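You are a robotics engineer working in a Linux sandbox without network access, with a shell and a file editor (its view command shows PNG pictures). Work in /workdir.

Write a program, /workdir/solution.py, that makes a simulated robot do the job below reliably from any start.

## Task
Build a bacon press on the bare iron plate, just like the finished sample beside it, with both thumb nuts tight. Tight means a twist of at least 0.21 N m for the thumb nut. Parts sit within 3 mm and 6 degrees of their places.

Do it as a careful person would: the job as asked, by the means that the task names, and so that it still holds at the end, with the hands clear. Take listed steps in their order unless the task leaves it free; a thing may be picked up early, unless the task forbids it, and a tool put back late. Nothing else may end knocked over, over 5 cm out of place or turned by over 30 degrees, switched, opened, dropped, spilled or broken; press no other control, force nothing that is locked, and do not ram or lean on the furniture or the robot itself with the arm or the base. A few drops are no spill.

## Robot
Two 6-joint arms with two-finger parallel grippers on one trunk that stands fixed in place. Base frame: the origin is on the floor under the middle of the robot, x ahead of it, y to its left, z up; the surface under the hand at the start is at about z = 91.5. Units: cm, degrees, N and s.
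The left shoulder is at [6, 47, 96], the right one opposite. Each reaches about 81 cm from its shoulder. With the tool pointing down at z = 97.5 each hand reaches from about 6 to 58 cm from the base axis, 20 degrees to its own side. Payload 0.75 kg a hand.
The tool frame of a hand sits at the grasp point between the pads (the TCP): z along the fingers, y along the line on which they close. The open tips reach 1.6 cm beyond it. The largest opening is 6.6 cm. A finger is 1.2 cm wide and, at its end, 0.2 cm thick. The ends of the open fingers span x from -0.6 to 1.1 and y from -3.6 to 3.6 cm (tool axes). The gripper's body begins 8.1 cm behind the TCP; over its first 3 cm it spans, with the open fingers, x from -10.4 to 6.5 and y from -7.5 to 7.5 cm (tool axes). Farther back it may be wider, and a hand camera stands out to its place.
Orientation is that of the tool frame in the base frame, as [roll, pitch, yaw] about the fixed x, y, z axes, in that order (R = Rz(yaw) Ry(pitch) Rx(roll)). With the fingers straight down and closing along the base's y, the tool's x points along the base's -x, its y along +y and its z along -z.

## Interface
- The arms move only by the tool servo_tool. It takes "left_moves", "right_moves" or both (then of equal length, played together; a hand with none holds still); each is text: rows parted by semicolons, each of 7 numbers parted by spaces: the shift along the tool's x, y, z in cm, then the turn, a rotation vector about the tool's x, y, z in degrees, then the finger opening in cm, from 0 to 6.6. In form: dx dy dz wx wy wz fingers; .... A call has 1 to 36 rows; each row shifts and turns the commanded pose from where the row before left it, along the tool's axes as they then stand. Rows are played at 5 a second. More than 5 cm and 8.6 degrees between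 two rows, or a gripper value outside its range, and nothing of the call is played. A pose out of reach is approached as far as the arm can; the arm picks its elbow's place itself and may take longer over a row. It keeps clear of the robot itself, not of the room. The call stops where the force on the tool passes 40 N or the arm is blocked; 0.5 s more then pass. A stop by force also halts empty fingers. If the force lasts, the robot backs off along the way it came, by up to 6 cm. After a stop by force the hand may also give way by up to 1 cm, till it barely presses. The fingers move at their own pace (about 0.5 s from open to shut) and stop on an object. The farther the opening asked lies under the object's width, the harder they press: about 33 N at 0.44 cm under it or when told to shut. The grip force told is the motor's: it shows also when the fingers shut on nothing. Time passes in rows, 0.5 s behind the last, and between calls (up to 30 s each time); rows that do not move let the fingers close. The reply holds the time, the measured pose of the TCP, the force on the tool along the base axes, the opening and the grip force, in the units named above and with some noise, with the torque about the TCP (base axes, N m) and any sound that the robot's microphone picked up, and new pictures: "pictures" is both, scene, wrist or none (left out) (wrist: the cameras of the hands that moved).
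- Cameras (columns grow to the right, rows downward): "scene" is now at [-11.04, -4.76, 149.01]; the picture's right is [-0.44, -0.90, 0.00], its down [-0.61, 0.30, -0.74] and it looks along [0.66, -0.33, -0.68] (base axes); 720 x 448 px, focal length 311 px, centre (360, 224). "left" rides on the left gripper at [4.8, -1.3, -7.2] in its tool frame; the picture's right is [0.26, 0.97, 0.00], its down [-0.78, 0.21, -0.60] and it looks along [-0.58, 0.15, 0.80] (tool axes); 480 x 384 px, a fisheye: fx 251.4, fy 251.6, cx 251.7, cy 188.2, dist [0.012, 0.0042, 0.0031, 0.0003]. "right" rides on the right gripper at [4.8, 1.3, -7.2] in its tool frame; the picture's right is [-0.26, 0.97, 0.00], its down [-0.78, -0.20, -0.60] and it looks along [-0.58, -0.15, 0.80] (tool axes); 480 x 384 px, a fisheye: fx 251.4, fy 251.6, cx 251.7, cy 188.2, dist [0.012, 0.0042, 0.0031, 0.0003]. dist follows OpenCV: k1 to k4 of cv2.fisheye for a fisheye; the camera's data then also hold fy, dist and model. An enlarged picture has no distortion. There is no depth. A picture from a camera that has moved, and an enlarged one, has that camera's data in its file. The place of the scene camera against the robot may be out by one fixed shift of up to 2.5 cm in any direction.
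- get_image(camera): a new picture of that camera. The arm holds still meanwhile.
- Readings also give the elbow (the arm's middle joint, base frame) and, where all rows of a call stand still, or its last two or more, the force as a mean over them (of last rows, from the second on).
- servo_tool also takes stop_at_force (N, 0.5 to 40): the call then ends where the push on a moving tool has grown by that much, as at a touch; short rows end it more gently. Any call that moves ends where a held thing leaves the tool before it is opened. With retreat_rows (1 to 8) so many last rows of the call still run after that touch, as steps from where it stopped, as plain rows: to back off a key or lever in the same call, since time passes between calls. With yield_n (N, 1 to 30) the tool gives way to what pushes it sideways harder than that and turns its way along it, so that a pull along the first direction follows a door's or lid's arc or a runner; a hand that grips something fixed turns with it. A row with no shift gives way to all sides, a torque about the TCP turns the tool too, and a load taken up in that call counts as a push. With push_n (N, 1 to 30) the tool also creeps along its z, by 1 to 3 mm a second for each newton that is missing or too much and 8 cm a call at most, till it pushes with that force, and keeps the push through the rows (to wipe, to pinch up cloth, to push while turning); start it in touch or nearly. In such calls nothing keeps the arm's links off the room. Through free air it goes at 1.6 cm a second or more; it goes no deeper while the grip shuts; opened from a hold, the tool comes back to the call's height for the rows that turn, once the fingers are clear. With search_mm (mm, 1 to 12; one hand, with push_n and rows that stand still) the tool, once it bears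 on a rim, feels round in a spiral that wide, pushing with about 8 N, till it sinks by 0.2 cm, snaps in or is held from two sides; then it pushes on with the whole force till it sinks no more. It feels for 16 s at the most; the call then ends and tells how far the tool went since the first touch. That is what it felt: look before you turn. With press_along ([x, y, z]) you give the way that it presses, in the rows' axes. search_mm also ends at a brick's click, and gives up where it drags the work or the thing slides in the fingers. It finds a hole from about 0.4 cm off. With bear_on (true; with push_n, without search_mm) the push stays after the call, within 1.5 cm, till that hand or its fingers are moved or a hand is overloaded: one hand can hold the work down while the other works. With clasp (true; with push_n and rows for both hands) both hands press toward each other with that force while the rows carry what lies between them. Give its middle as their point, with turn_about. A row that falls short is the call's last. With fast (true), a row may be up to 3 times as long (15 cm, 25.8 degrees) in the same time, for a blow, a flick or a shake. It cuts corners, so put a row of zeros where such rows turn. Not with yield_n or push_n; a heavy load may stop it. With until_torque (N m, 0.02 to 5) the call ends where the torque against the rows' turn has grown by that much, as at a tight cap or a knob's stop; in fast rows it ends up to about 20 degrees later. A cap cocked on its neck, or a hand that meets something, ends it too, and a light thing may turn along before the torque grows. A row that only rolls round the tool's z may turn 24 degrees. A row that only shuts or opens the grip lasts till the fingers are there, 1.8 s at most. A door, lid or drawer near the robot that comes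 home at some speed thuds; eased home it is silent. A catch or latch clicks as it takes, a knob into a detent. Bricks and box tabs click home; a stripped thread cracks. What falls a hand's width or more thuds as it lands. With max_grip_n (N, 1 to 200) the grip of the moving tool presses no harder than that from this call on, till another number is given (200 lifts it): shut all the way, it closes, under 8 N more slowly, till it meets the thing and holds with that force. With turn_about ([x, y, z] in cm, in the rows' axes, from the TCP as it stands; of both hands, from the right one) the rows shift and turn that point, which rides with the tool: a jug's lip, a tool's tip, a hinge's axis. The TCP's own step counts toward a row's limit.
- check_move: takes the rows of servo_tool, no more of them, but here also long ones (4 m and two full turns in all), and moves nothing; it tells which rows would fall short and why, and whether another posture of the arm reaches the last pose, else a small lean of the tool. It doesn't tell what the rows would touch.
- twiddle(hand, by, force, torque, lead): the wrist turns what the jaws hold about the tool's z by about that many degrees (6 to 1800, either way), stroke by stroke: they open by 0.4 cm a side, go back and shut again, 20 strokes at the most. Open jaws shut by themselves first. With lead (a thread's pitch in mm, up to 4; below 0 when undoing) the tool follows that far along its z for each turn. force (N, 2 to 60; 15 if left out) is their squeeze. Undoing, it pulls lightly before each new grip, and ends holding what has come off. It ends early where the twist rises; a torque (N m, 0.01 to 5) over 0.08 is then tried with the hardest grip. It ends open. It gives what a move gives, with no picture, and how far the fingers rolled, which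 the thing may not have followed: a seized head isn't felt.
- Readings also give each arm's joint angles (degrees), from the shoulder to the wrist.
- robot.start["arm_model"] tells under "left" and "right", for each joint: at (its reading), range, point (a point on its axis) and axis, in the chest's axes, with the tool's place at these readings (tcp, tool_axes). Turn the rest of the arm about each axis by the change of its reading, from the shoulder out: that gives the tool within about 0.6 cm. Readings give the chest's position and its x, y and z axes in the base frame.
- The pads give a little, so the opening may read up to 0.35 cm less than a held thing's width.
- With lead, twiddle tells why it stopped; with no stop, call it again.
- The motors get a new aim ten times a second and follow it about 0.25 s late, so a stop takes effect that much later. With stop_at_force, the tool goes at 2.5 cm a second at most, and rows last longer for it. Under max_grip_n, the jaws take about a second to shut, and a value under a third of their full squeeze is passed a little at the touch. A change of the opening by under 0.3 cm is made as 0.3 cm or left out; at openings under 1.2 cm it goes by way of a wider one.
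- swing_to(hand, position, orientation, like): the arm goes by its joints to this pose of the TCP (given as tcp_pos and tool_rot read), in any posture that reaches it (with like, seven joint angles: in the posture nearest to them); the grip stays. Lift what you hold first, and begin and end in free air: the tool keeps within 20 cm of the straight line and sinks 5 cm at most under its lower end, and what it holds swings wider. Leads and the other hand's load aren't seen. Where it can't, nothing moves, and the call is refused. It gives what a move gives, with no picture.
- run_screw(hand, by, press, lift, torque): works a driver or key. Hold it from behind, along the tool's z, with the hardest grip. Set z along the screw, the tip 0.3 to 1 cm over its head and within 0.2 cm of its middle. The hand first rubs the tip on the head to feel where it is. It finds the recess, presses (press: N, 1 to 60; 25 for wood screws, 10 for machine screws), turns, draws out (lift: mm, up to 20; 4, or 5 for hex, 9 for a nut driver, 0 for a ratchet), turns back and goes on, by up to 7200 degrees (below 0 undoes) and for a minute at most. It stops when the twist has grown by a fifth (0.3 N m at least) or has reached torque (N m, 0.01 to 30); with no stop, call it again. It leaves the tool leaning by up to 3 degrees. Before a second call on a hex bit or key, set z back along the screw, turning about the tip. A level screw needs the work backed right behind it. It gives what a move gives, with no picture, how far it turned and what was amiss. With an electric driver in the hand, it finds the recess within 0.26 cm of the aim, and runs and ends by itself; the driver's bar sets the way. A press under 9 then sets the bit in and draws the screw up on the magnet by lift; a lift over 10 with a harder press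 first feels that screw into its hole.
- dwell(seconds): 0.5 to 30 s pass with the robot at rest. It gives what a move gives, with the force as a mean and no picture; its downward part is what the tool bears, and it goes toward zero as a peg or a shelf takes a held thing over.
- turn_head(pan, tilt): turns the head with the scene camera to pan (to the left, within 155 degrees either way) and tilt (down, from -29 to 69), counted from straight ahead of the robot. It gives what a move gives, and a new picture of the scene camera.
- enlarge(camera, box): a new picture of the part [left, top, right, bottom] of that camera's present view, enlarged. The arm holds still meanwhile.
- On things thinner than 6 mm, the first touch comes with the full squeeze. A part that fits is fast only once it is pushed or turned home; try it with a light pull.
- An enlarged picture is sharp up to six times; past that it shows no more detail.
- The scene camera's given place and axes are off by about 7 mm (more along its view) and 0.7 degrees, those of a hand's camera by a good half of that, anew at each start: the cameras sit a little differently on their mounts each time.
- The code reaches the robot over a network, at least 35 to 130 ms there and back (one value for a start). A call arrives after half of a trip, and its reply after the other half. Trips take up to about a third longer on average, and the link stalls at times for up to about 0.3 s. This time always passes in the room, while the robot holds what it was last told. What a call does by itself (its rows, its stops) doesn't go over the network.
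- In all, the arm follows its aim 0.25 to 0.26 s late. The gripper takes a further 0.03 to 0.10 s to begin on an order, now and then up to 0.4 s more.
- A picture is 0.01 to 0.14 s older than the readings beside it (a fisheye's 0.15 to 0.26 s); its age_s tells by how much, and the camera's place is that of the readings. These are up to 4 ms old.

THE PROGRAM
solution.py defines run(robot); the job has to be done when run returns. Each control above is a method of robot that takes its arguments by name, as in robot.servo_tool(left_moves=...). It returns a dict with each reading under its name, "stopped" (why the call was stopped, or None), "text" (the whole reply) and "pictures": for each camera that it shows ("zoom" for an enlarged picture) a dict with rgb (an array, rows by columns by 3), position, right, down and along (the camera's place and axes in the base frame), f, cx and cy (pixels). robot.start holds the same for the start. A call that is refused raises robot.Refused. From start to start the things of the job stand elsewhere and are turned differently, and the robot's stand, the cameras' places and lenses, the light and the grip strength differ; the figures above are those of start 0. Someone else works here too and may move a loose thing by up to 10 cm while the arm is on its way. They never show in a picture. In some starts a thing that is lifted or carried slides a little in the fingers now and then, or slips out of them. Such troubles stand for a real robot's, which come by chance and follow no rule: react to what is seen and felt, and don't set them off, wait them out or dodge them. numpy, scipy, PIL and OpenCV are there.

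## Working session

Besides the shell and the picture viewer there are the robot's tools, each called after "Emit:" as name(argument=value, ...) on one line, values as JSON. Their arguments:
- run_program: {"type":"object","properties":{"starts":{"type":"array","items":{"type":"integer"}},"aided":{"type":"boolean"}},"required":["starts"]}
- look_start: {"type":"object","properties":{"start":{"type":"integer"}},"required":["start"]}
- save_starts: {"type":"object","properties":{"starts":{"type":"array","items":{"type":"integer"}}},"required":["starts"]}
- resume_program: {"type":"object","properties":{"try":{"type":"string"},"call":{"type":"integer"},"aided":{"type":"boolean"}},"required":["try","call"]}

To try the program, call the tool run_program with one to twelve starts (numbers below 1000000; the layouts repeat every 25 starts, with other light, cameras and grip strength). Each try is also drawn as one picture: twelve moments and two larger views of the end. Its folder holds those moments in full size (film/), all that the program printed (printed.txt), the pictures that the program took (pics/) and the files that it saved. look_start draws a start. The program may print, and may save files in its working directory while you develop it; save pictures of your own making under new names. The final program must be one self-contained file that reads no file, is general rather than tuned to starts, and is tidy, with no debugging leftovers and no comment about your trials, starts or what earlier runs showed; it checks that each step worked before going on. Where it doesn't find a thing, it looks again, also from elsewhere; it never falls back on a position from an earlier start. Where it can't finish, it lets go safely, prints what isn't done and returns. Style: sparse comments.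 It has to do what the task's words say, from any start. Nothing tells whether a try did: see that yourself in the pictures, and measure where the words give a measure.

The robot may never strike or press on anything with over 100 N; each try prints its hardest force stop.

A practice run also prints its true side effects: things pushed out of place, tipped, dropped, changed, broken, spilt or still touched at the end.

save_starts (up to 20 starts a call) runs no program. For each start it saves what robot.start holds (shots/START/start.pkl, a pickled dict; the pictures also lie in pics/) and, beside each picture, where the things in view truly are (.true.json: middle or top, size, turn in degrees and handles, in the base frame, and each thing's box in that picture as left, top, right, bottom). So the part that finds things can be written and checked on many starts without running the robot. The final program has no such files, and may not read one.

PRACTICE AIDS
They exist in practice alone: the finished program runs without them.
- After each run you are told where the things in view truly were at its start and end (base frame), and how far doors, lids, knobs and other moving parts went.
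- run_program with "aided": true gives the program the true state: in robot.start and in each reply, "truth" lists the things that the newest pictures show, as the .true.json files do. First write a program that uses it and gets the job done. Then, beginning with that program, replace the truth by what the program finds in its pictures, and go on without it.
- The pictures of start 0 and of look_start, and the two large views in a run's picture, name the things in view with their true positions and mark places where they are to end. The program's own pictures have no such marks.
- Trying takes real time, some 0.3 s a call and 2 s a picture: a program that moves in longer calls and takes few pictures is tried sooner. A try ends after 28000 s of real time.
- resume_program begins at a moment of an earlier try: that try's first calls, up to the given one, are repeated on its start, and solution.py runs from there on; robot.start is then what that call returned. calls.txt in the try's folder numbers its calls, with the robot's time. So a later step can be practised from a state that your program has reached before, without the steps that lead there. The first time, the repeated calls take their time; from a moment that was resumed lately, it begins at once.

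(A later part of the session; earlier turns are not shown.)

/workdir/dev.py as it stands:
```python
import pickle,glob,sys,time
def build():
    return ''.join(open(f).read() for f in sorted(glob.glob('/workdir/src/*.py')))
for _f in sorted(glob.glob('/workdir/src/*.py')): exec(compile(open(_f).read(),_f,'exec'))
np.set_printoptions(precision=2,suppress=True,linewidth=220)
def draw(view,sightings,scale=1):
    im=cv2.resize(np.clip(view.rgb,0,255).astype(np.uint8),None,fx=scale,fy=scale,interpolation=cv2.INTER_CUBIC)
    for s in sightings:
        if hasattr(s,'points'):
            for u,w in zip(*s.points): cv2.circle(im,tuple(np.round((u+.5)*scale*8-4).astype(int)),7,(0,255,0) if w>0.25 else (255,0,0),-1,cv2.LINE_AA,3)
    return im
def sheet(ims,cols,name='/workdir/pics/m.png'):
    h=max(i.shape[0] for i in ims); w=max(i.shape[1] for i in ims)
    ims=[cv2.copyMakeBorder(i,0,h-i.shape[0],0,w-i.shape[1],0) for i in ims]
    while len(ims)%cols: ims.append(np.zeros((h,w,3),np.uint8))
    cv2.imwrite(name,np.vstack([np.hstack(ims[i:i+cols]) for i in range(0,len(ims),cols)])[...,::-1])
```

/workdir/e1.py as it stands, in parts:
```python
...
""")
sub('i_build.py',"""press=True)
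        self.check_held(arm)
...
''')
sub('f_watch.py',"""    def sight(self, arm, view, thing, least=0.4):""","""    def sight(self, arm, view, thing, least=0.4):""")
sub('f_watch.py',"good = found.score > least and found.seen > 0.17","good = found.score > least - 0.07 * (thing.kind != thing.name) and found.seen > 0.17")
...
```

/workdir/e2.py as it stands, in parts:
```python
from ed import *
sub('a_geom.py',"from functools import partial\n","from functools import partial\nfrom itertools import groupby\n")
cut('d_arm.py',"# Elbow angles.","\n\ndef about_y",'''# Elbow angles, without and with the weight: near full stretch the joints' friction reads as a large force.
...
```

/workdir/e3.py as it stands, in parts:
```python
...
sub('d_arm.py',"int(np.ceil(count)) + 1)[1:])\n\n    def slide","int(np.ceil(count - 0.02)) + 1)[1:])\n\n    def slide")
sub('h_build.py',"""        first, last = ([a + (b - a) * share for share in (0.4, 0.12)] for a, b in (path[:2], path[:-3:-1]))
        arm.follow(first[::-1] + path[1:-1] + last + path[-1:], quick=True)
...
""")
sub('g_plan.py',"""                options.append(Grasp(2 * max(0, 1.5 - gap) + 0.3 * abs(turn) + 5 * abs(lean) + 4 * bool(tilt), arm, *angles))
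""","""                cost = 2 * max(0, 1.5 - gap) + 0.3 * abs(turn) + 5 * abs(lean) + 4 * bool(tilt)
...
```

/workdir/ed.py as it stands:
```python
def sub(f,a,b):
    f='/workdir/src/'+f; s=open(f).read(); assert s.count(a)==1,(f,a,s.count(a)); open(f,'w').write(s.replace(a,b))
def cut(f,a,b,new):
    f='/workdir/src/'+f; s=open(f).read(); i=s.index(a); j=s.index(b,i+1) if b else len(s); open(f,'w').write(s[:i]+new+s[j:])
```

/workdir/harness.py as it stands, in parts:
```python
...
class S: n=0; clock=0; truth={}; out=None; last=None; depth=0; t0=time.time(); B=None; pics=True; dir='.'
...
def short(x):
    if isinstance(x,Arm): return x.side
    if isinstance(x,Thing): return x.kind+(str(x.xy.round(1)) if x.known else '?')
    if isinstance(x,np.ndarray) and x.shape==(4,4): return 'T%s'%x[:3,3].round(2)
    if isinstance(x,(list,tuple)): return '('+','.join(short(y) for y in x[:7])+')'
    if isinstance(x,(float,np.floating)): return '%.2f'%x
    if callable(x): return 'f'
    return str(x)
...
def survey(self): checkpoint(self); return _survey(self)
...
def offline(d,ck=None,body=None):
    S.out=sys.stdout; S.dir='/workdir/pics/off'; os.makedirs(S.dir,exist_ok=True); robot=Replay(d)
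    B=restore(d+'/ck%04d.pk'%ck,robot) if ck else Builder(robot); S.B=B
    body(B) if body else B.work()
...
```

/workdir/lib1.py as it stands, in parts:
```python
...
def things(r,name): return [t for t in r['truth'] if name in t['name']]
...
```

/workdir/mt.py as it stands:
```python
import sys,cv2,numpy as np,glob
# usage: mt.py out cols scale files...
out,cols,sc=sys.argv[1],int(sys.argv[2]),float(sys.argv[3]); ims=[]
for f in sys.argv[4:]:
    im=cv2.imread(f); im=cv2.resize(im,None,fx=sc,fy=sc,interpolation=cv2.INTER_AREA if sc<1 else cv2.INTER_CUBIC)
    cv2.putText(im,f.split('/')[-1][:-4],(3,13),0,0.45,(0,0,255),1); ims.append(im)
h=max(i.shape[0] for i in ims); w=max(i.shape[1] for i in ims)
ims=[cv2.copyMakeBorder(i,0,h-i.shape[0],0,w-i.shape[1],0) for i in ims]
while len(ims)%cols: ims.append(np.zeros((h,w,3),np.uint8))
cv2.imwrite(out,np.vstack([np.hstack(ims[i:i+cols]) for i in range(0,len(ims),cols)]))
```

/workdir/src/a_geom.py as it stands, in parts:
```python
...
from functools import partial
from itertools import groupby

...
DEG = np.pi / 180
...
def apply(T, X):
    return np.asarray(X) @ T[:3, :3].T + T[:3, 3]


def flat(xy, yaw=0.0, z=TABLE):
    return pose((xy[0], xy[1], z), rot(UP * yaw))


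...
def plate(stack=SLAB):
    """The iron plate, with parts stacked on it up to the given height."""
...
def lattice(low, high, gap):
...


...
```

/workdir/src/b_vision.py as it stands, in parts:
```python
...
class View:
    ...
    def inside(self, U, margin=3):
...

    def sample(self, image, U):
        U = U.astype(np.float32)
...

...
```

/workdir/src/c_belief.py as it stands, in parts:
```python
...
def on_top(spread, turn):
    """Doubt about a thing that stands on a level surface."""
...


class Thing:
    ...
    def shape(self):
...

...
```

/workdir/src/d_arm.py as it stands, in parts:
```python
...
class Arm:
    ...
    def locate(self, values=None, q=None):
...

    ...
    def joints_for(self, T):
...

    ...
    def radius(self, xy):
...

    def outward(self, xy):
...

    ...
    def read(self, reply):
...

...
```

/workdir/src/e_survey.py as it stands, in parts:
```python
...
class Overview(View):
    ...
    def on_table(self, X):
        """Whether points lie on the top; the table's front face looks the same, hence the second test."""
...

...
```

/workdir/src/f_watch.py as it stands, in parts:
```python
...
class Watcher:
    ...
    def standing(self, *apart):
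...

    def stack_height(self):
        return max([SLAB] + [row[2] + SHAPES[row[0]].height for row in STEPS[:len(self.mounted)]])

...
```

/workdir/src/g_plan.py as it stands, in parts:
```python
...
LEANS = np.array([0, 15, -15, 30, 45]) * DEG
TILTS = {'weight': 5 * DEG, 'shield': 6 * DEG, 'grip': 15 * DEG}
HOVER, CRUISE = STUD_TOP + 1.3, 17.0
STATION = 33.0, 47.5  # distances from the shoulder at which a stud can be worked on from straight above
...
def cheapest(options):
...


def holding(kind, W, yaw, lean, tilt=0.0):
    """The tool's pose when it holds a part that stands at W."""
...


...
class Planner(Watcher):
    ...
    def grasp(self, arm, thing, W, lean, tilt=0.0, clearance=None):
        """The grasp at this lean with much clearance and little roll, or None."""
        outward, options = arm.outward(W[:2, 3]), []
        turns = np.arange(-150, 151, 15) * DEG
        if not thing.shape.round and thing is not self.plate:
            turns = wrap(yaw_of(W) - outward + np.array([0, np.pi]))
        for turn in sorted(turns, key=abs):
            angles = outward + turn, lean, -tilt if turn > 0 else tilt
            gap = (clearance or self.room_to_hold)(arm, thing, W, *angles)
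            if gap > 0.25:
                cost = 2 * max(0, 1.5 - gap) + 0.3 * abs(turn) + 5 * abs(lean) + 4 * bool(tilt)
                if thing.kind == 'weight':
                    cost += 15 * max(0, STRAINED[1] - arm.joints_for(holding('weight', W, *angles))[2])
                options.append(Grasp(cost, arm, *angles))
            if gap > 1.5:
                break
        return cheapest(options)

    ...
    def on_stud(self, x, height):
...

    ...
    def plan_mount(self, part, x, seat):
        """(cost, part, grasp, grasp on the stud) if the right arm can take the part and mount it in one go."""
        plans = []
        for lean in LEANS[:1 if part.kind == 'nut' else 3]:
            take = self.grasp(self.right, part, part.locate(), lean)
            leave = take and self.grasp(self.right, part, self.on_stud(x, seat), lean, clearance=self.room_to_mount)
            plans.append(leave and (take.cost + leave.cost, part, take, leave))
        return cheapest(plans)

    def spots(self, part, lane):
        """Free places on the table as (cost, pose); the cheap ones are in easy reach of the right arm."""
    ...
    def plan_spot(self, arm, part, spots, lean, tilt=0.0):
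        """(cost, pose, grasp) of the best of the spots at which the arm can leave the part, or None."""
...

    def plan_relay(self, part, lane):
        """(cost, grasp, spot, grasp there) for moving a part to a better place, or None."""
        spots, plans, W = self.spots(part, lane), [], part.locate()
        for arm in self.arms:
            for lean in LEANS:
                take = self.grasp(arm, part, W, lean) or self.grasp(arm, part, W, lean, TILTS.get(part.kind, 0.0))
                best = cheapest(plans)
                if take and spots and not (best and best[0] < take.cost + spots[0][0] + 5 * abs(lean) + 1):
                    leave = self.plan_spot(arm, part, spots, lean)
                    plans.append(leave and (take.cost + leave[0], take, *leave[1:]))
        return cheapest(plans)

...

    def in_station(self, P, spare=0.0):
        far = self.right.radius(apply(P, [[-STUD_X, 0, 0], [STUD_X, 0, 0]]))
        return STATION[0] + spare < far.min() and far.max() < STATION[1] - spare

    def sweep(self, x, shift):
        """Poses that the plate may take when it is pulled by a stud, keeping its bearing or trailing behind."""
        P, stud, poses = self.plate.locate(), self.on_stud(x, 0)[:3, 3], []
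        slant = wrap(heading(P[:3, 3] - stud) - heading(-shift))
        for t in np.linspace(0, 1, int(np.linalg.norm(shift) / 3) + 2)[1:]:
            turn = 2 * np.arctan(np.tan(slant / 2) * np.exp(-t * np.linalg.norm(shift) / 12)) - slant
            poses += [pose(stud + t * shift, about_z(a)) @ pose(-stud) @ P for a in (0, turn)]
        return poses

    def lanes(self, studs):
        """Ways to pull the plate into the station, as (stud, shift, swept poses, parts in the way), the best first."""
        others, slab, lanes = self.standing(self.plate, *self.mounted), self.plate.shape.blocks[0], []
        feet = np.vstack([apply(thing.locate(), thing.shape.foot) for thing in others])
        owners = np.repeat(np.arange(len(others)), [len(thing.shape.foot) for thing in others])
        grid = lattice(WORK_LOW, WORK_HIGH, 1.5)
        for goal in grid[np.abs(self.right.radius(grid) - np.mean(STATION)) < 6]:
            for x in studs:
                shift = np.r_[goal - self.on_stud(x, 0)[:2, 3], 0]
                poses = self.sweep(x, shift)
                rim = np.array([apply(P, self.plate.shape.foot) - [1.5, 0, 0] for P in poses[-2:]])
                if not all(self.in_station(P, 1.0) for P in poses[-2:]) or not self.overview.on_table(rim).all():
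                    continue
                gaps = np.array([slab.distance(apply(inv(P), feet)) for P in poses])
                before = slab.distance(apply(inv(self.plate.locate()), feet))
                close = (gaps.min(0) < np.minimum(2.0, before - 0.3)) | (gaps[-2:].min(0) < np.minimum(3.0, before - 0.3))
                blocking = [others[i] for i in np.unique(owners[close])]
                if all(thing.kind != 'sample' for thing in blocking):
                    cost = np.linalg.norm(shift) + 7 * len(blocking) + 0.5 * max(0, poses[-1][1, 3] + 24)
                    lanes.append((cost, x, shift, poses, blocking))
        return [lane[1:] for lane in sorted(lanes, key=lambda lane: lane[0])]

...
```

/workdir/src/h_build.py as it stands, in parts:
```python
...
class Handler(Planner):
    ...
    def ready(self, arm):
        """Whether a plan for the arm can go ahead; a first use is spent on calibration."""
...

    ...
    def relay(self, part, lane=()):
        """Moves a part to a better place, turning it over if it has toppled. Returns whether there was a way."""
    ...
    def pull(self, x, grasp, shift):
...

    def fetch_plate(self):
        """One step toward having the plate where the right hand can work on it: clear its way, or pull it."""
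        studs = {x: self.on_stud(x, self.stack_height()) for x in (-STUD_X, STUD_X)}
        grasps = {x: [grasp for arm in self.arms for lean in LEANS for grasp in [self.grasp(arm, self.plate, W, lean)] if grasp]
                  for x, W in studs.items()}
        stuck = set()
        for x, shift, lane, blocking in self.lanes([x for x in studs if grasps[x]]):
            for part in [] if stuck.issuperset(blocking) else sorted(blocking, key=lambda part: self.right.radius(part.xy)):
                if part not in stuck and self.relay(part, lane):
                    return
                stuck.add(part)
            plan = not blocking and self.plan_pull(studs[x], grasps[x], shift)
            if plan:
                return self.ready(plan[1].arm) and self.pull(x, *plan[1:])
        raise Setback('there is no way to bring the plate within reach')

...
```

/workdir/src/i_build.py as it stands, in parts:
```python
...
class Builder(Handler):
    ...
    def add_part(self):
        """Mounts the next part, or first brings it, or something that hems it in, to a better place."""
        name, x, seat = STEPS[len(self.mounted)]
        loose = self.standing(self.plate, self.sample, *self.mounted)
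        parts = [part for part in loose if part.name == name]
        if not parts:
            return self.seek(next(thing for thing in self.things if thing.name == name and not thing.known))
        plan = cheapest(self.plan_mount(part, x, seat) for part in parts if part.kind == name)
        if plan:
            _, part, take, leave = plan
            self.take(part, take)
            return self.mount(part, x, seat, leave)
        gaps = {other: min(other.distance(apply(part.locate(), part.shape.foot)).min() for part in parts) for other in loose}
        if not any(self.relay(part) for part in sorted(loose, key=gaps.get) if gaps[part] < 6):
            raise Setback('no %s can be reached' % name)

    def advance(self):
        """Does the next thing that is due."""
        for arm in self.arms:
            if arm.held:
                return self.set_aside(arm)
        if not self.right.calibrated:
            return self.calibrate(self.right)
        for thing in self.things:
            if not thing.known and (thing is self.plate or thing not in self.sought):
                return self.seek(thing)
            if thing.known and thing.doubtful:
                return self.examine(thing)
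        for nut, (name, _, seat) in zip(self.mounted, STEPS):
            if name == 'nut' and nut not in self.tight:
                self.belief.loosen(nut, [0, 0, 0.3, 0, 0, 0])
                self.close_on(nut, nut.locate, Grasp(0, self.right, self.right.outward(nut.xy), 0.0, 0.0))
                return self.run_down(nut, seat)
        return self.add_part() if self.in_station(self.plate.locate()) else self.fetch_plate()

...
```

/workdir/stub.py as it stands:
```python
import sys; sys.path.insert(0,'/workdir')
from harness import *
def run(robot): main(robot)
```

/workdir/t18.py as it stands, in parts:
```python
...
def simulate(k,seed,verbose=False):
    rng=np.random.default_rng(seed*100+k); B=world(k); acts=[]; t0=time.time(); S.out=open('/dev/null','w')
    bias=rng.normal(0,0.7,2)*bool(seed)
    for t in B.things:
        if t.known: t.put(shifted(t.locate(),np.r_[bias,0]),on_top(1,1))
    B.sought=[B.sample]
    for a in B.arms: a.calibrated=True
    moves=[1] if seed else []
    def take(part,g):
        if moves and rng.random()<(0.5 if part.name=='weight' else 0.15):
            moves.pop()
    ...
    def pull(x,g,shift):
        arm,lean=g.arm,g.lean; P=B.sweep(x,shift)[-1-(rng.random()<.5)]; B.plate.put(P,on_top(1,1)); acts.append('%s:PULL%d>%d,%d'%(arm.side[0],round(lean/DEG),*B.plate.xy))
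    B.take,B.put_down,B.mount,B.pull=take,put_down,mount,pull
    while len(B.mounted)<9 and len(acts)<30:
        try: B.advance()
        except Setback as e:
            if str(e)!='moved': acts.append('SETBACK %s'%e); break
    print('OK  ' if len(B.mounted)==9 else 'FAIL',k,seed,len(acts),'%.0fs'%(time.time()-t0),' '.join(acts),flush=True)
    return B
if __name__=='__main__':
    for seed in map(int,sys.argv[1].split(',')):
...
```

```bash
cd /workdir; grep -h "^OK   19 " mc1.txt mc2.txt | cut -c1-200; cat > t19.py <<'E'
from harness import *
S.pics=False
def body(B):
    B.survey()
    studs={x:B.on_stud(x,B.stack_height()) for x in (-STUD_X,STUD_X)}
    for x,W in studs.items():
        for arm in B.arms:
            print(x,arm.side,arm.radius(W[:2,3]),[(round(l/DEG),short(B.grasp(arm,B.plate,W,l))) for l in np.array([30,45,55,65])*DEG], [(arm.joints_for(holding('plate',W,arm.outward(W[:2,3]),l))/DEG).round() for l in np.array([45,60])*DEG])
    print(len(B.lanes([-STUD_X])))
offline('runs/020_start44',20,body)
E
python t19.py 2>&1 | cut -c1-330; sed -n 3,24p runs/020_start44/dev.txt | cut -c1-200
```

```text
OK   19 1 19 10s r:fe0>44,-58 MOVED:gr>62,-17 r:gr45>52,-62 r:PULL30>52,-21 r:fe0>42,-46 r:PULL30>46,-28 l:we45(e82)>46,-6(e53) r:we-15(e57)(m62)! r:sp0! r:sp0! l:sh45>42,-10 r:sh0! r:fe0! r:fe0! r:gr
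OK   19 2 19 10s r:fe0>44,-58 r:gr15>52,-62 r:PULL30>51,-23 r:fe0>44,-46 r:PULL0>45,-33 MOVED:we>56,19 l:we45(e56)>46,-12(e43) r:we0(e57)(m75)! r:sp0! r:sp0! r:sh45>42,-14 r:sh0! r:fe0! r:fe0! r:gr0! 
OK   19 3 19 7s r:fe0>42,-54 r:fe0>50,-54 r:gr15>52,-62 r:PULL30>52,-23 r:PULL15>48,-32 l:we45(e75)>48,-6(e44) r:we-15(e49)(m62)! r:sp0! r:sp0! r:sh45>42,-14 r:sh0! r:fe0! MOVED:fe>45,-46 r:fe0! r:gr0
OK   19 4 19 10s r:fe0>44,-58 r:gr15>52,-62 r:PULL30>52,-22 r:fe0>44,-46 r:PULL0>44,-30 MOVED:we>46,13 l:we45(e83)>46,-6(e53) r:we-15(e57)(m59)! r:sp0! r:sp0! r:sh45>42,-14 r:sh0! r:fe0! r:fe0! r:gr0!
  24   0.0 survey 1.0s real 1 plate[58.4 -4.3] sample[62.9 19. ] weight[50.6 20. ] spacer[ 40.2 -10.9] spacer[ 39.6 -19.6] shield[39.8 17.4] ferrule[ 45.5 -20.6] ferrule[ 39.1 -28.8] grip[ 58.  -21.8] nut[41.6  6.2] nut[40.2 -1.2]
  24   0.0   offsets [-0.46  0.37 -0.9   2.2  -2.44  0.37] [0. 0. 0. 0. 0. 0.] scene [0.68 2.23 0.63] plate true [57.  -5.3 96.9] err [1.39 0.98 0.05] yaw 0.1 tilt 0/0.0
-4.75 right 63.65668389781633 [(30, '(3.22,right,0.72,0.52,0.00)'), (45, '(4.53,right,0.72,0.79,0.00)'), (55, '(6.11,right,0.20,0.96,0.00)'), (65, '(8.44,right,-0.32,1.13,0.00)')] [array([42., 31., 77., -2., 30., -0.]), array([42., 28., 91., -3.,  4.,  1.])]
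-4.75 left 70.43165659371364 [(30, 'None'), (45, '(4.53,left,-0.83,0.79,0.00)'), (55, '(5.48,left,-1.09,0.96,0.00)'), (65, 'None')] [array([-47.,  47.,  47.,   0.,  41.,   0.]), array([-47.,  41.,  67.,   0.,  12.,   0.])]
4.75 right 71.61425270053778 [(30, 'None'), (45, 'None'), (55, 'None'), (65, 'None')] [array([38., 51., 41., -2., 46., -0.]), array([38., 43., 64., -2., 16., -0.])]
4.75 left 76.46541064166423 [(30, 'None'), (45, 'None'), (55, 'None'), (65, 'None')] [array([-42.,  66.,  11.,   0.,  58.,   0.]), array([-42.,  58.,  34.,   0.,  28.,   0.])]
0
   6   4.8   offsets [0. 0. 0. 0. 0. 0.] [0. 0. 0. 0. 0. 0.] scene [0.02 1.05 1.16] plate true [57.  -5.3 96.9] err [2.86 1.42 0.05] yaw 0.2 tilt 0/0.0
   6   4.8 calibrate right
   7  10.8  go r 12 [ 47.84 -26.88 108.74] miss [-0.11  0.14  0.24] [ 0.1 -0.3  0.   0.3 -0.1  0.2] F [-16.  -9.  -9.] w 3.0
   8  10.8  fingers 0.83 [-0.28 -0.17  0.3 ] [ 0.06 -0.11 -0.  ]
   9  10.8  see grip OK 0.84 0.57 sd [3.88 3.56 2.17] d [-2.46  2.86 -1.  ] [2.7 2.4 0.2] true [ 56.7 -22.6  92.5] err [1.75 0.33 0.  ] yaw 1.1 tilt 0/0.0
   9  10.8  see plate FAIL 0.89 0.13 sd [0.86 0.4  0.68] d [0. 0. 0.] [0. 0. 0.] true [57.  -5.3 96.9] err [1.71 0.57 0.05] yaw 0.0 tilt 0/0.0
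   9  10.8  see ferrule OK 0.70 1.00 sd [0.55 0.56 0.5 ] d [ 0.22 -0.01 -0.16] [-0.4 -0.5 -0.3] true [ 44.5 -21.3  92.3] err [1.17 0.4  0.  ] tilt 0/0.0
  10  13.9  go r 7 [ 46.73 -13.91 108.9 ] miss [-0.05  0.07  0.4 ] [ 0.2 -0.2 -0.3 -0.2  0.   0.2] F [-7. -7. -2.] w 3.0
  11  13.9  see grip OK 0.87 1.00 sd [0.29 0.52 0.46] d [ 0.04 -0.03  0.31] [-0.5  0.8 -0.5] true [ 56.7 -22.6  92.5] err [1.26 1.1  0.  ] yaw 0.9 tilt 0/0.0
  11  13.9  see plate OK 0.76 0.68 sd [0.56 0.36 0.32] d [-0.24  0.16  0.15] [ 0.3 -0.6  0.3] true [57.  -5.3 96.9] err [0.84 1.07 0.05] yaw 0.2 tilt 0/0.0
  11  13.9  see nut OK 0.78 1.00 sd [0.51 0.37 0.24] d [-0.   -0.12 -0.06] [-0.1 -0.   0.1] true [41.   5.2 92.2] err [0.39 1.04 0.05] tilt 0/0.0
  12  17.0  go r 9 [ 52.99 -35.75 108.29] miss [-0.01  0.22 -0.21] [ 0.2  0.1  0.2  0.2 -0.1  0.2] F [-18.  -4. -10.] w 3.0
  13  17.0  see grip OK 0.82 1.00 sd [0.28 0.33 0.25] d [0.19 0.16 0.13] [ 0.1 -0.4  0.2] true [ 56.7 -22.6  92.5] err [1.05 0.83 0.  ] yaw 0.7 tilt 0/0.0
  13  17.0  see plate OK 0.68 0.47 sd [0.26 0.22 0.23] d [ 0.15  0.21 -0.16] [-0.4  0.2  0.1] true [57.  -5.3 96.9] err [1.29 1.33 0.05] yaw 0.3 tilt 0/0.0
  13  17.0  see ferrule OK 0.73 1.00 sd [0.42 0.37 0.19] d [ 0.24 -0.19 -0.04] [ 0.  -0.1  0.2] true [ 38.2 -29.4  92.3] err [1.12 0.43 0.  ] tilt 0/0.0
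  14  21.6  go r 16 [ 43.86 -16.87 108.36] miss [ 0.04 -0.02 -0.14] [ 0.   0.2  0.  -0.1  0.   0. ] F [-5. -5. -4.] w 3.0
  15  21.6  see grip OK 0.87 0.62 sd [0.27 0.21 0.24] d [-0.1  -0.   -0.07] [ 0.1 -0.  -0.1] true [ 56.7 -22.6  92.5] err [1.33 0.76 0.  ] yaw 0.5 tilt 0/0.0
  15  21.6  see plate OK 0.84 0.45 sd [0.19 0.2  0.2 ] d [-0.01 -0.06  0.02] [-0.  -0.1  0. ] true [57.  -5.3 96.9] err [1.31 1.13 0.05] yaw 0.2 tilt 0/0.0
  15  21.6  see spacer OK 0.61 1.00 sd [0.37 0.31 0.15] d [ 0.15  0.04 -0.  ] [0. 0. 0.] true [ 38.8 -20.3  93.2] err [1.06 0.68 0.  ] tilt 0/0.0
  15  21.6  see ferrule OK 0.62 1.00 sd [0.16 0.15 0.13] d [-0.02  0.01 -0.01] [ 0. -0. -0.] true [ 44.5 -21.3  92.3] err [1.16 0.69 0.  ] tilt 0/0.0
  15  21.6  see ferrule OK 0.73 1.00 sd [0.2  0.18 0.15] d [ 0.04  0.12 -0.08] [ 0.1 -0.1  0. ] true [ 38.2 -29.4  92.3] err [1.04 0.48 0.  ] tilt 0/0.0
  16  25.8 go r 14 [ 29.94 -46.96 118.93] miss [-0.04  0.03 -0.06] [-0.7 -0.   0.2  1.1 -0.  -0.8] F [11.  1.  8.] w 3.0
```

```bash
cd /workdir; python mt.py pics/m.png 1 0.8 runs/020_start44/o0020.jpg; sed -n 57,68p src/e_survey.py
```

```text
    def at(self, image, X):
        U = self.pixels(apply(inv(self.camera()), X))
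        return self.sample(image, U.reshape(len(X), -1, 2)).reshape(U.shape[:-1]) * self.inside(U, 0)

    def on_table(self, X):
        """Whether points lie on the top; the table's front face looks the same, hence the second test."""
        return (self.at(self.table, X) > 0) & (self.at(self.table, X - 3.5 * UP) > 0)

    def solids(self, blocks, T):
        return [apply(inv(self.camera()) @ T, block.solid) for block in blocks]
```

View /workdir/pics/m.png

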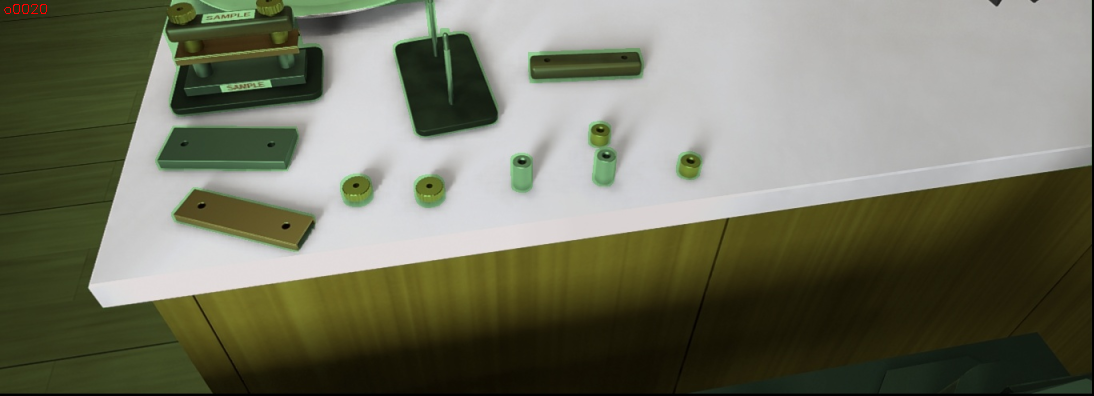

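```bash
cd /workdir; cat > t19.py <<'E'
from harness import *
S.pics=False
def body(B):
    B.survey(); self=B
    xs=np.arange(28,42,.5)
    for y in (-60,-47,-35,-20,0): print(y,xs[self.overview.on_table(np.c_[xs,xs*0+y,xs*0+TABLE])[:,0] if 0 else self.overview.on_table(np.c_[xs,xs*0+y,xs*0+TABLE][None])[0]].min())
    grid = lattice(WORK_LOW, WORK_HIGH, 1.5); x=-STUD_X
    for goal in grid[np.abs(self.right.radius(grid) - np.mean(STATION)) < 6]:
        shift = np.r_[goal - self.on_stud(x, 0)[:2, 3], 0]
        poses = self.sweep(x, shift)
        rim = np.array([apply(P, self.plate.shape.foot) - [1.5, 0, 0] for P in poses[-2:]])
        if self.overview.on_table(rim).all() and goal[0]<42 and goal[1]<-20: print(goal.round(1),[self.right.radius(apply(P, [[-STUD_X, 0, 0], [STUD_X, 0, 0]])).round(1) for P in poses[-2:]])
offline('runs/020_start44',20,body)
E
python t19.py 2>&1 | cut -c1-330 | sed -n '3,$p' | awk 'NR<6||NR%3==0' | head -30
```

```text
-60 35.5
-47 35.0
-35 35.0
-20 35.0
0 35.0
```

```bash
cd /workdir; cat > e4.py <<'E'
from ed import *
cut('g_plan.py',"    def in_station(","    def sweep(",'''    def off_station(self, P):
        """By how much the studs of the plate at P lie outside the station; negative inside."""
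        far = self.right.radius(apply(P, [[-STUD_X, 0, 0], [STUD_X, 0, 0]]))
        return max(STATION[0] - far.min(), far.max() - STATION[1])

''')
sub('g_plan.py',"""                if not all(self.in_station(P, 1.0) for P in poses[-2:]) or not self.overview.on_table(rim).all():
""","""                off = max(0, *(self.off_station(P) + 1 for P in poses[-2:]))
                if off > 4 or np.linalg.norm(shift) < 1.5 or not self.overview.on_table(rim).all():
""")
sub('g_plan.py',"7 * len(blocking) + 0.5","7 * len(blocking) + 20 * off + 0.5")
sub('i_build.py',"if self.in_station(self.plate.locate()) else","if self.off_station(self.plate.locate()) < 0 else")
E
python e4.py; sed -i 's/bias=rng.normal(0,0.7,2)\*bool(seed)/bias=rng.normal(0,0.9,2)*bool(seed); B.overview.edge+=1.6+bias[0]/' t18.py
export OMP_NUM_THREADS=1 OPENBLAS_NUM_THREADS=1; (timeout 570 python t18.py 5,6 > mc1.txt 2>&1 & timeout 570 python t18.py 7,8 > mc2.txt 2>&1; wait); cat mc1.txt mc2.txt | cut -c1-4 | sort | uniq -c; grep -hv "^OK" mc1.txt mc2.txt | cut -c1-260; cat mc1.txt mc2.txt | sort -k4 -n | tail -3 | cut -c1-400
```

```text
      1 FAIL
     99 OK  
FAIL 18 7 15 6s r:fe0>46,-56 r:sp0>38,-30 r:PULL15>50,-25 r:PULL15>49,-36 l:we15(e58)>40,0(e53) MOVED:we>46,0 r:we30(e52)>48,-14(e79) r:we0(e54)(m66)! r:sp0! r:sp0! l:sh15>40,0 r:sh-15! r:fe0! r:fe0! SETBACK no grip can be reached
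OK   16 6 22 9s r:gr0>50,-40 r:fe30>54,-48 l:PULL45>49,-7 r:PULL15>41,-23 l:we0(e77)>34,8(e75) r:we30(e61)>42,-52(e128) r:we0(e107)(m72)! r:sp30>32,-10 r:sp0! MOVED:sp>63,-12 r:sp45>52,-30 r:sp0! l:sh0>38,4 r:sh30>38,-10 r:sh0! r:fe0! l:fe0>32,2 r:fe15! r:gr0! r:nu0! l:nu15>34,-6 r:nu0!
OK   17 7 22 12s r:fe0>50,-32 r:fe0>44,-36 r:sp0>54,-38 r:gr0t>44,-44 r:PULL30>39,-13 r:PULL0>38,-18 l:we30(e98)>38,-2(e57) MOVED:we>43,0 r:we30(e57)>54,-52(e102) r:we0(e74)(m71)! r:sp0! l:sp30>34,-4 r:sp0! l:sh30>38,-4 r:sh0! r:fe0! r:fe0! r:gr0! l:nu15>34,-4 r:nu0! r:nu15>34,-2 r:nu0!
OK   16 7 23 10s r:gr0>50,-40 r:fe30>54,-48 l:PULL45>50,-5 r:PULL15>41,-21 r:PULL0>39,-22 l:we0(e77)>34,10(e80) r:we30(e53)>42,-52(e128) MOVED:we>44,-60 r:we0(e95)(m76)! l:sp0>34,4 r:sp15! r:sp30>52,-30 r:sp0! l:sh0>34,10 r:sh30>54,-28 r:sh0! r:fe0! l:fe0>34,4 r:fe15! r:gr0! r:nu0! l:nu15>34,-6 r:nu0!
```

```bash
cd /workdir; cat > e5.py <<'E'
from ed import *
cut('g_plan.py',"    def plan_relay(","                best = cheapest(plans)",'''    def takes(self, part):
        """The ways in which either hand can take a part from where it is."""
        for arm in self.arms:
            for lean in LEANS:
                take = partial(self.grasp, arm, part, part.locate(), lean)
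                yield from filter(None, [take() or take(TILTS.get(part.kind, 0.0))])

    def shut_in(self, P):
        """The loose parts that no hand could take with the plate at P."""
        values = self.belief.value
        present, values[self.plate] = values[self.plate], P
        parts = [part for part in self.loose() if not any(self.takes(part))]
        values[self.plate] = present
        return parts

    def plan_relay(self, part, lane):
        """(cost, grasp, spot, grasp there) for moving a part to a better place, or None."""
        spots, plans = self.spots(part, lane), []
        for take in self.takes(part):
''')
cut('g_plan.py',"                best = cheapest(plans)","        return cheapest(plans)\n\n    def plan_righting",'''            best = cheapest(plans)
            if spots and not (best and best[0] < take.cost + spots[0][0] + 5 * abs(take.lean) + 1):
                leave = self.plan_spot(take.arm, part, spots, take.lean)
                plans.append(leave and (take.cost + leave[0], take, *leave[1:]))
''')
sub('f_watch.py',"    def stack_height(","""    def loose(self):
        return self.standing(self.plate, self.sample, *self.mounted)

    def stack_height(""")
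sub('i_build.py',"loose = self.standing(self.plate, self.sample, *self.mounted)","loose = self.loose()")
sub('h_build.py',"""                return self.ready(plan[1].arm) and self.pull(x, *plan[1:])
""","""                relaid = any(self.relay(part, lane) for part in self.shut_in(lane[-1]))
                return relaid or self.ready(plan[1].arm) and self.pull(x, *plan[1:])
""")
E
python e5.py; export OMP_NUM_THREADS=1 OPENBLAS_NUM_THREADS=1; (timeout 570 python t18.py 7,9 > mc1.txt 2>&1 & timeout 570 python t18.py 10,11 > mc2.txt 2>&1; wait); cat mc1.txt mc2.txt | cut -c1-4 | sort | uniq -c; grep -hv "^OK" mc1.txt mc2.txt | cut -c1-260; cat mc1.txt mc2.txt | sort -k4 -n | tail -2 | cut -c1-400
```

```text
      3 FAIL
     97 OK  
FAIL 18 7 15 7s r:fe0>46,-56 r:sp0>38,-30 r:PULL15>50,-25 r:PULL15>49,-36 l:we15(e58)>40,0(e53) MOVED:we>46,0 r:we30(e52)>48,-14(e79) r:we0(e54)(m66)! r:sp0! r:sp0! l:sh15>40,0 r:sh-15! r:fe0! r:fe0! SETBACK no grip can be reached
FAIL 18 10 6 5s r:fe0>46,-56 r:sp0>38,-28 r:PULL15>51,-25 r:PULL0>48,-36 MOVED:we>58,13 SETBACK no weight can be reached
FAIL 17 11 16 12s r:fe0>44,-36 r:fe0>50,-32 r:sp0>54,-38 MOVED:gr>59,-12 r:PULL30>39,-14 r:PULL0>38,-18 l:we30(e98)>38,-4(e48) r:we0(e55)(m72)! r:sp0! l:sp30>32,-4 r:sp0! l:sh30>38,-4 r:sh0! r:fe0! r:fe0! SETBACK no grip can be reached
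OK   16 7 23 10s r:gr0>50,-40 r:fe30>54,-48 l:PULL45>50,-5 r:PULL15>41,-21 r:PULL0>39,-22 l:we0(e77)>34,10(e80) r:we30(e53)>42,-52(e128) MOVED:we>44,-60 r:we0(e95)(m76)! l:sp0>34,4 r:sp15! r:sp30>52,-30 r:sp0! l:sh0>34,10 r:sh30>54,-28 r:sh0! r:fe0! l:fe0>34,4 r:fe15! r:gr0! r:nu0! l:nu15>34,-6 r:nu0!
OK   16 9 23 11s r:gr0>50,-40 r:fe30>54,-48 l:PULL45>50,-6 r:PULL15>41,-22 r:PULL0>40,-24 l:we0(e77)>34,8(e75) r:we30(e61)>42,-52(e128) r:we0(e107)(m75)! r:sp30>38,-10 r:sp0! r:sp30>52,-30 r:sp0! l:sh0>34,10 MOVED:sh>33,16 r:sh45>42,-50 r:sh0! r:fe0! l:fe0>34,4 r:fe15! r:gr0! r:nu0! l:nu15>34,-6 r:nu0!
```

```bash
cd /workdir; cat > e6.py <<'E'
from ed import *
sub('g_plan.py',"TILTS = {'weight': 5 * DEG, 'shield': 6 * DEG, 'grip': 15 * DEG}","TILTS = {'weight': [5], 'shield': [6], 'grip': [15, 27]}")
sub('g_plan.py',"""                take = partial(self.grasp, arm, part, part.locate(), lean)
                yield from filter(None, [take() or take(TILTS.get(part.kind, 0.0))])
""","""                grasps = (self.grasp(arm, part, part.locate(), lean, tilt * DEG) for tilt in [0] + TILTS.get(part.kind, []))
                yield from islice(filter(None, grasps), 1)
""")
sub('g_plan.py',"5 * abs(lean) + 4 * bool(tilt)","5 * abs(lean) + 3 * bool(tilt) + 6 * abs(tilt)")
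sub('a_geom.py',"import groupby","import groupby, islice")
E
python e6.py; cat >> t3.py <<'E'
E
python - <<'E'
s=open('/workdir/t3.py').read()
s=s.replace("    return B\nif","    if not B.sample.known:\n        w=B.things[2].xy; B.sample.put(flat((61.5 if B.overview.edge>30 else 56.5,7.5 if w[1]<12 else 15),-90*DEG),on_top(1,1))\n    return B\nif")
open('/workdir/t3.py','w').write(s)
E
export OMP_NUM_THREADS=1 OPENBLAS_NUM_THREADS=1; python t18.py 7,10 18 | cut -c1-200; python t18.py 11 17 | cut -c1-200; cp stub.py solution.py
```

```text
OK   18 7 18 7s r:fe0>46,-56 r:sp0>38,-30 r:PULL15>50,-25 r:PULL15>49,-36 l:we15t(e65)>40,0(e53) MOVED:we>46,0 r:we30(e52)>48,-14(e79) r:we0(e54)(m66)! r:sp0! r:sp0! l:sh15>40,0 r:sh-15! r:fe0! r:fe0!
FAIL 18 10 6 5s r:fe0>46,-56 r:sp0>38,-28 r:PULL15>51,-25 r:PULL0>48,-36 MOVED:we>51,11 SETBACK no weight can be reached
OK   17 11 21 15s r:fe0>44,-36 r:fe0>50,-32 r:sp0>54,-38 MOVED:gr>59,-12 r:PULL30>39,-14 r:PULL0>38,-18 l:we30(e98)>38,-4(e48) r:we0(e55)(m72)! r:sp0! l:sp30>32,-4 r:sp0! l:sh30>38,-4 r:sh0! r:fe0! r:
```

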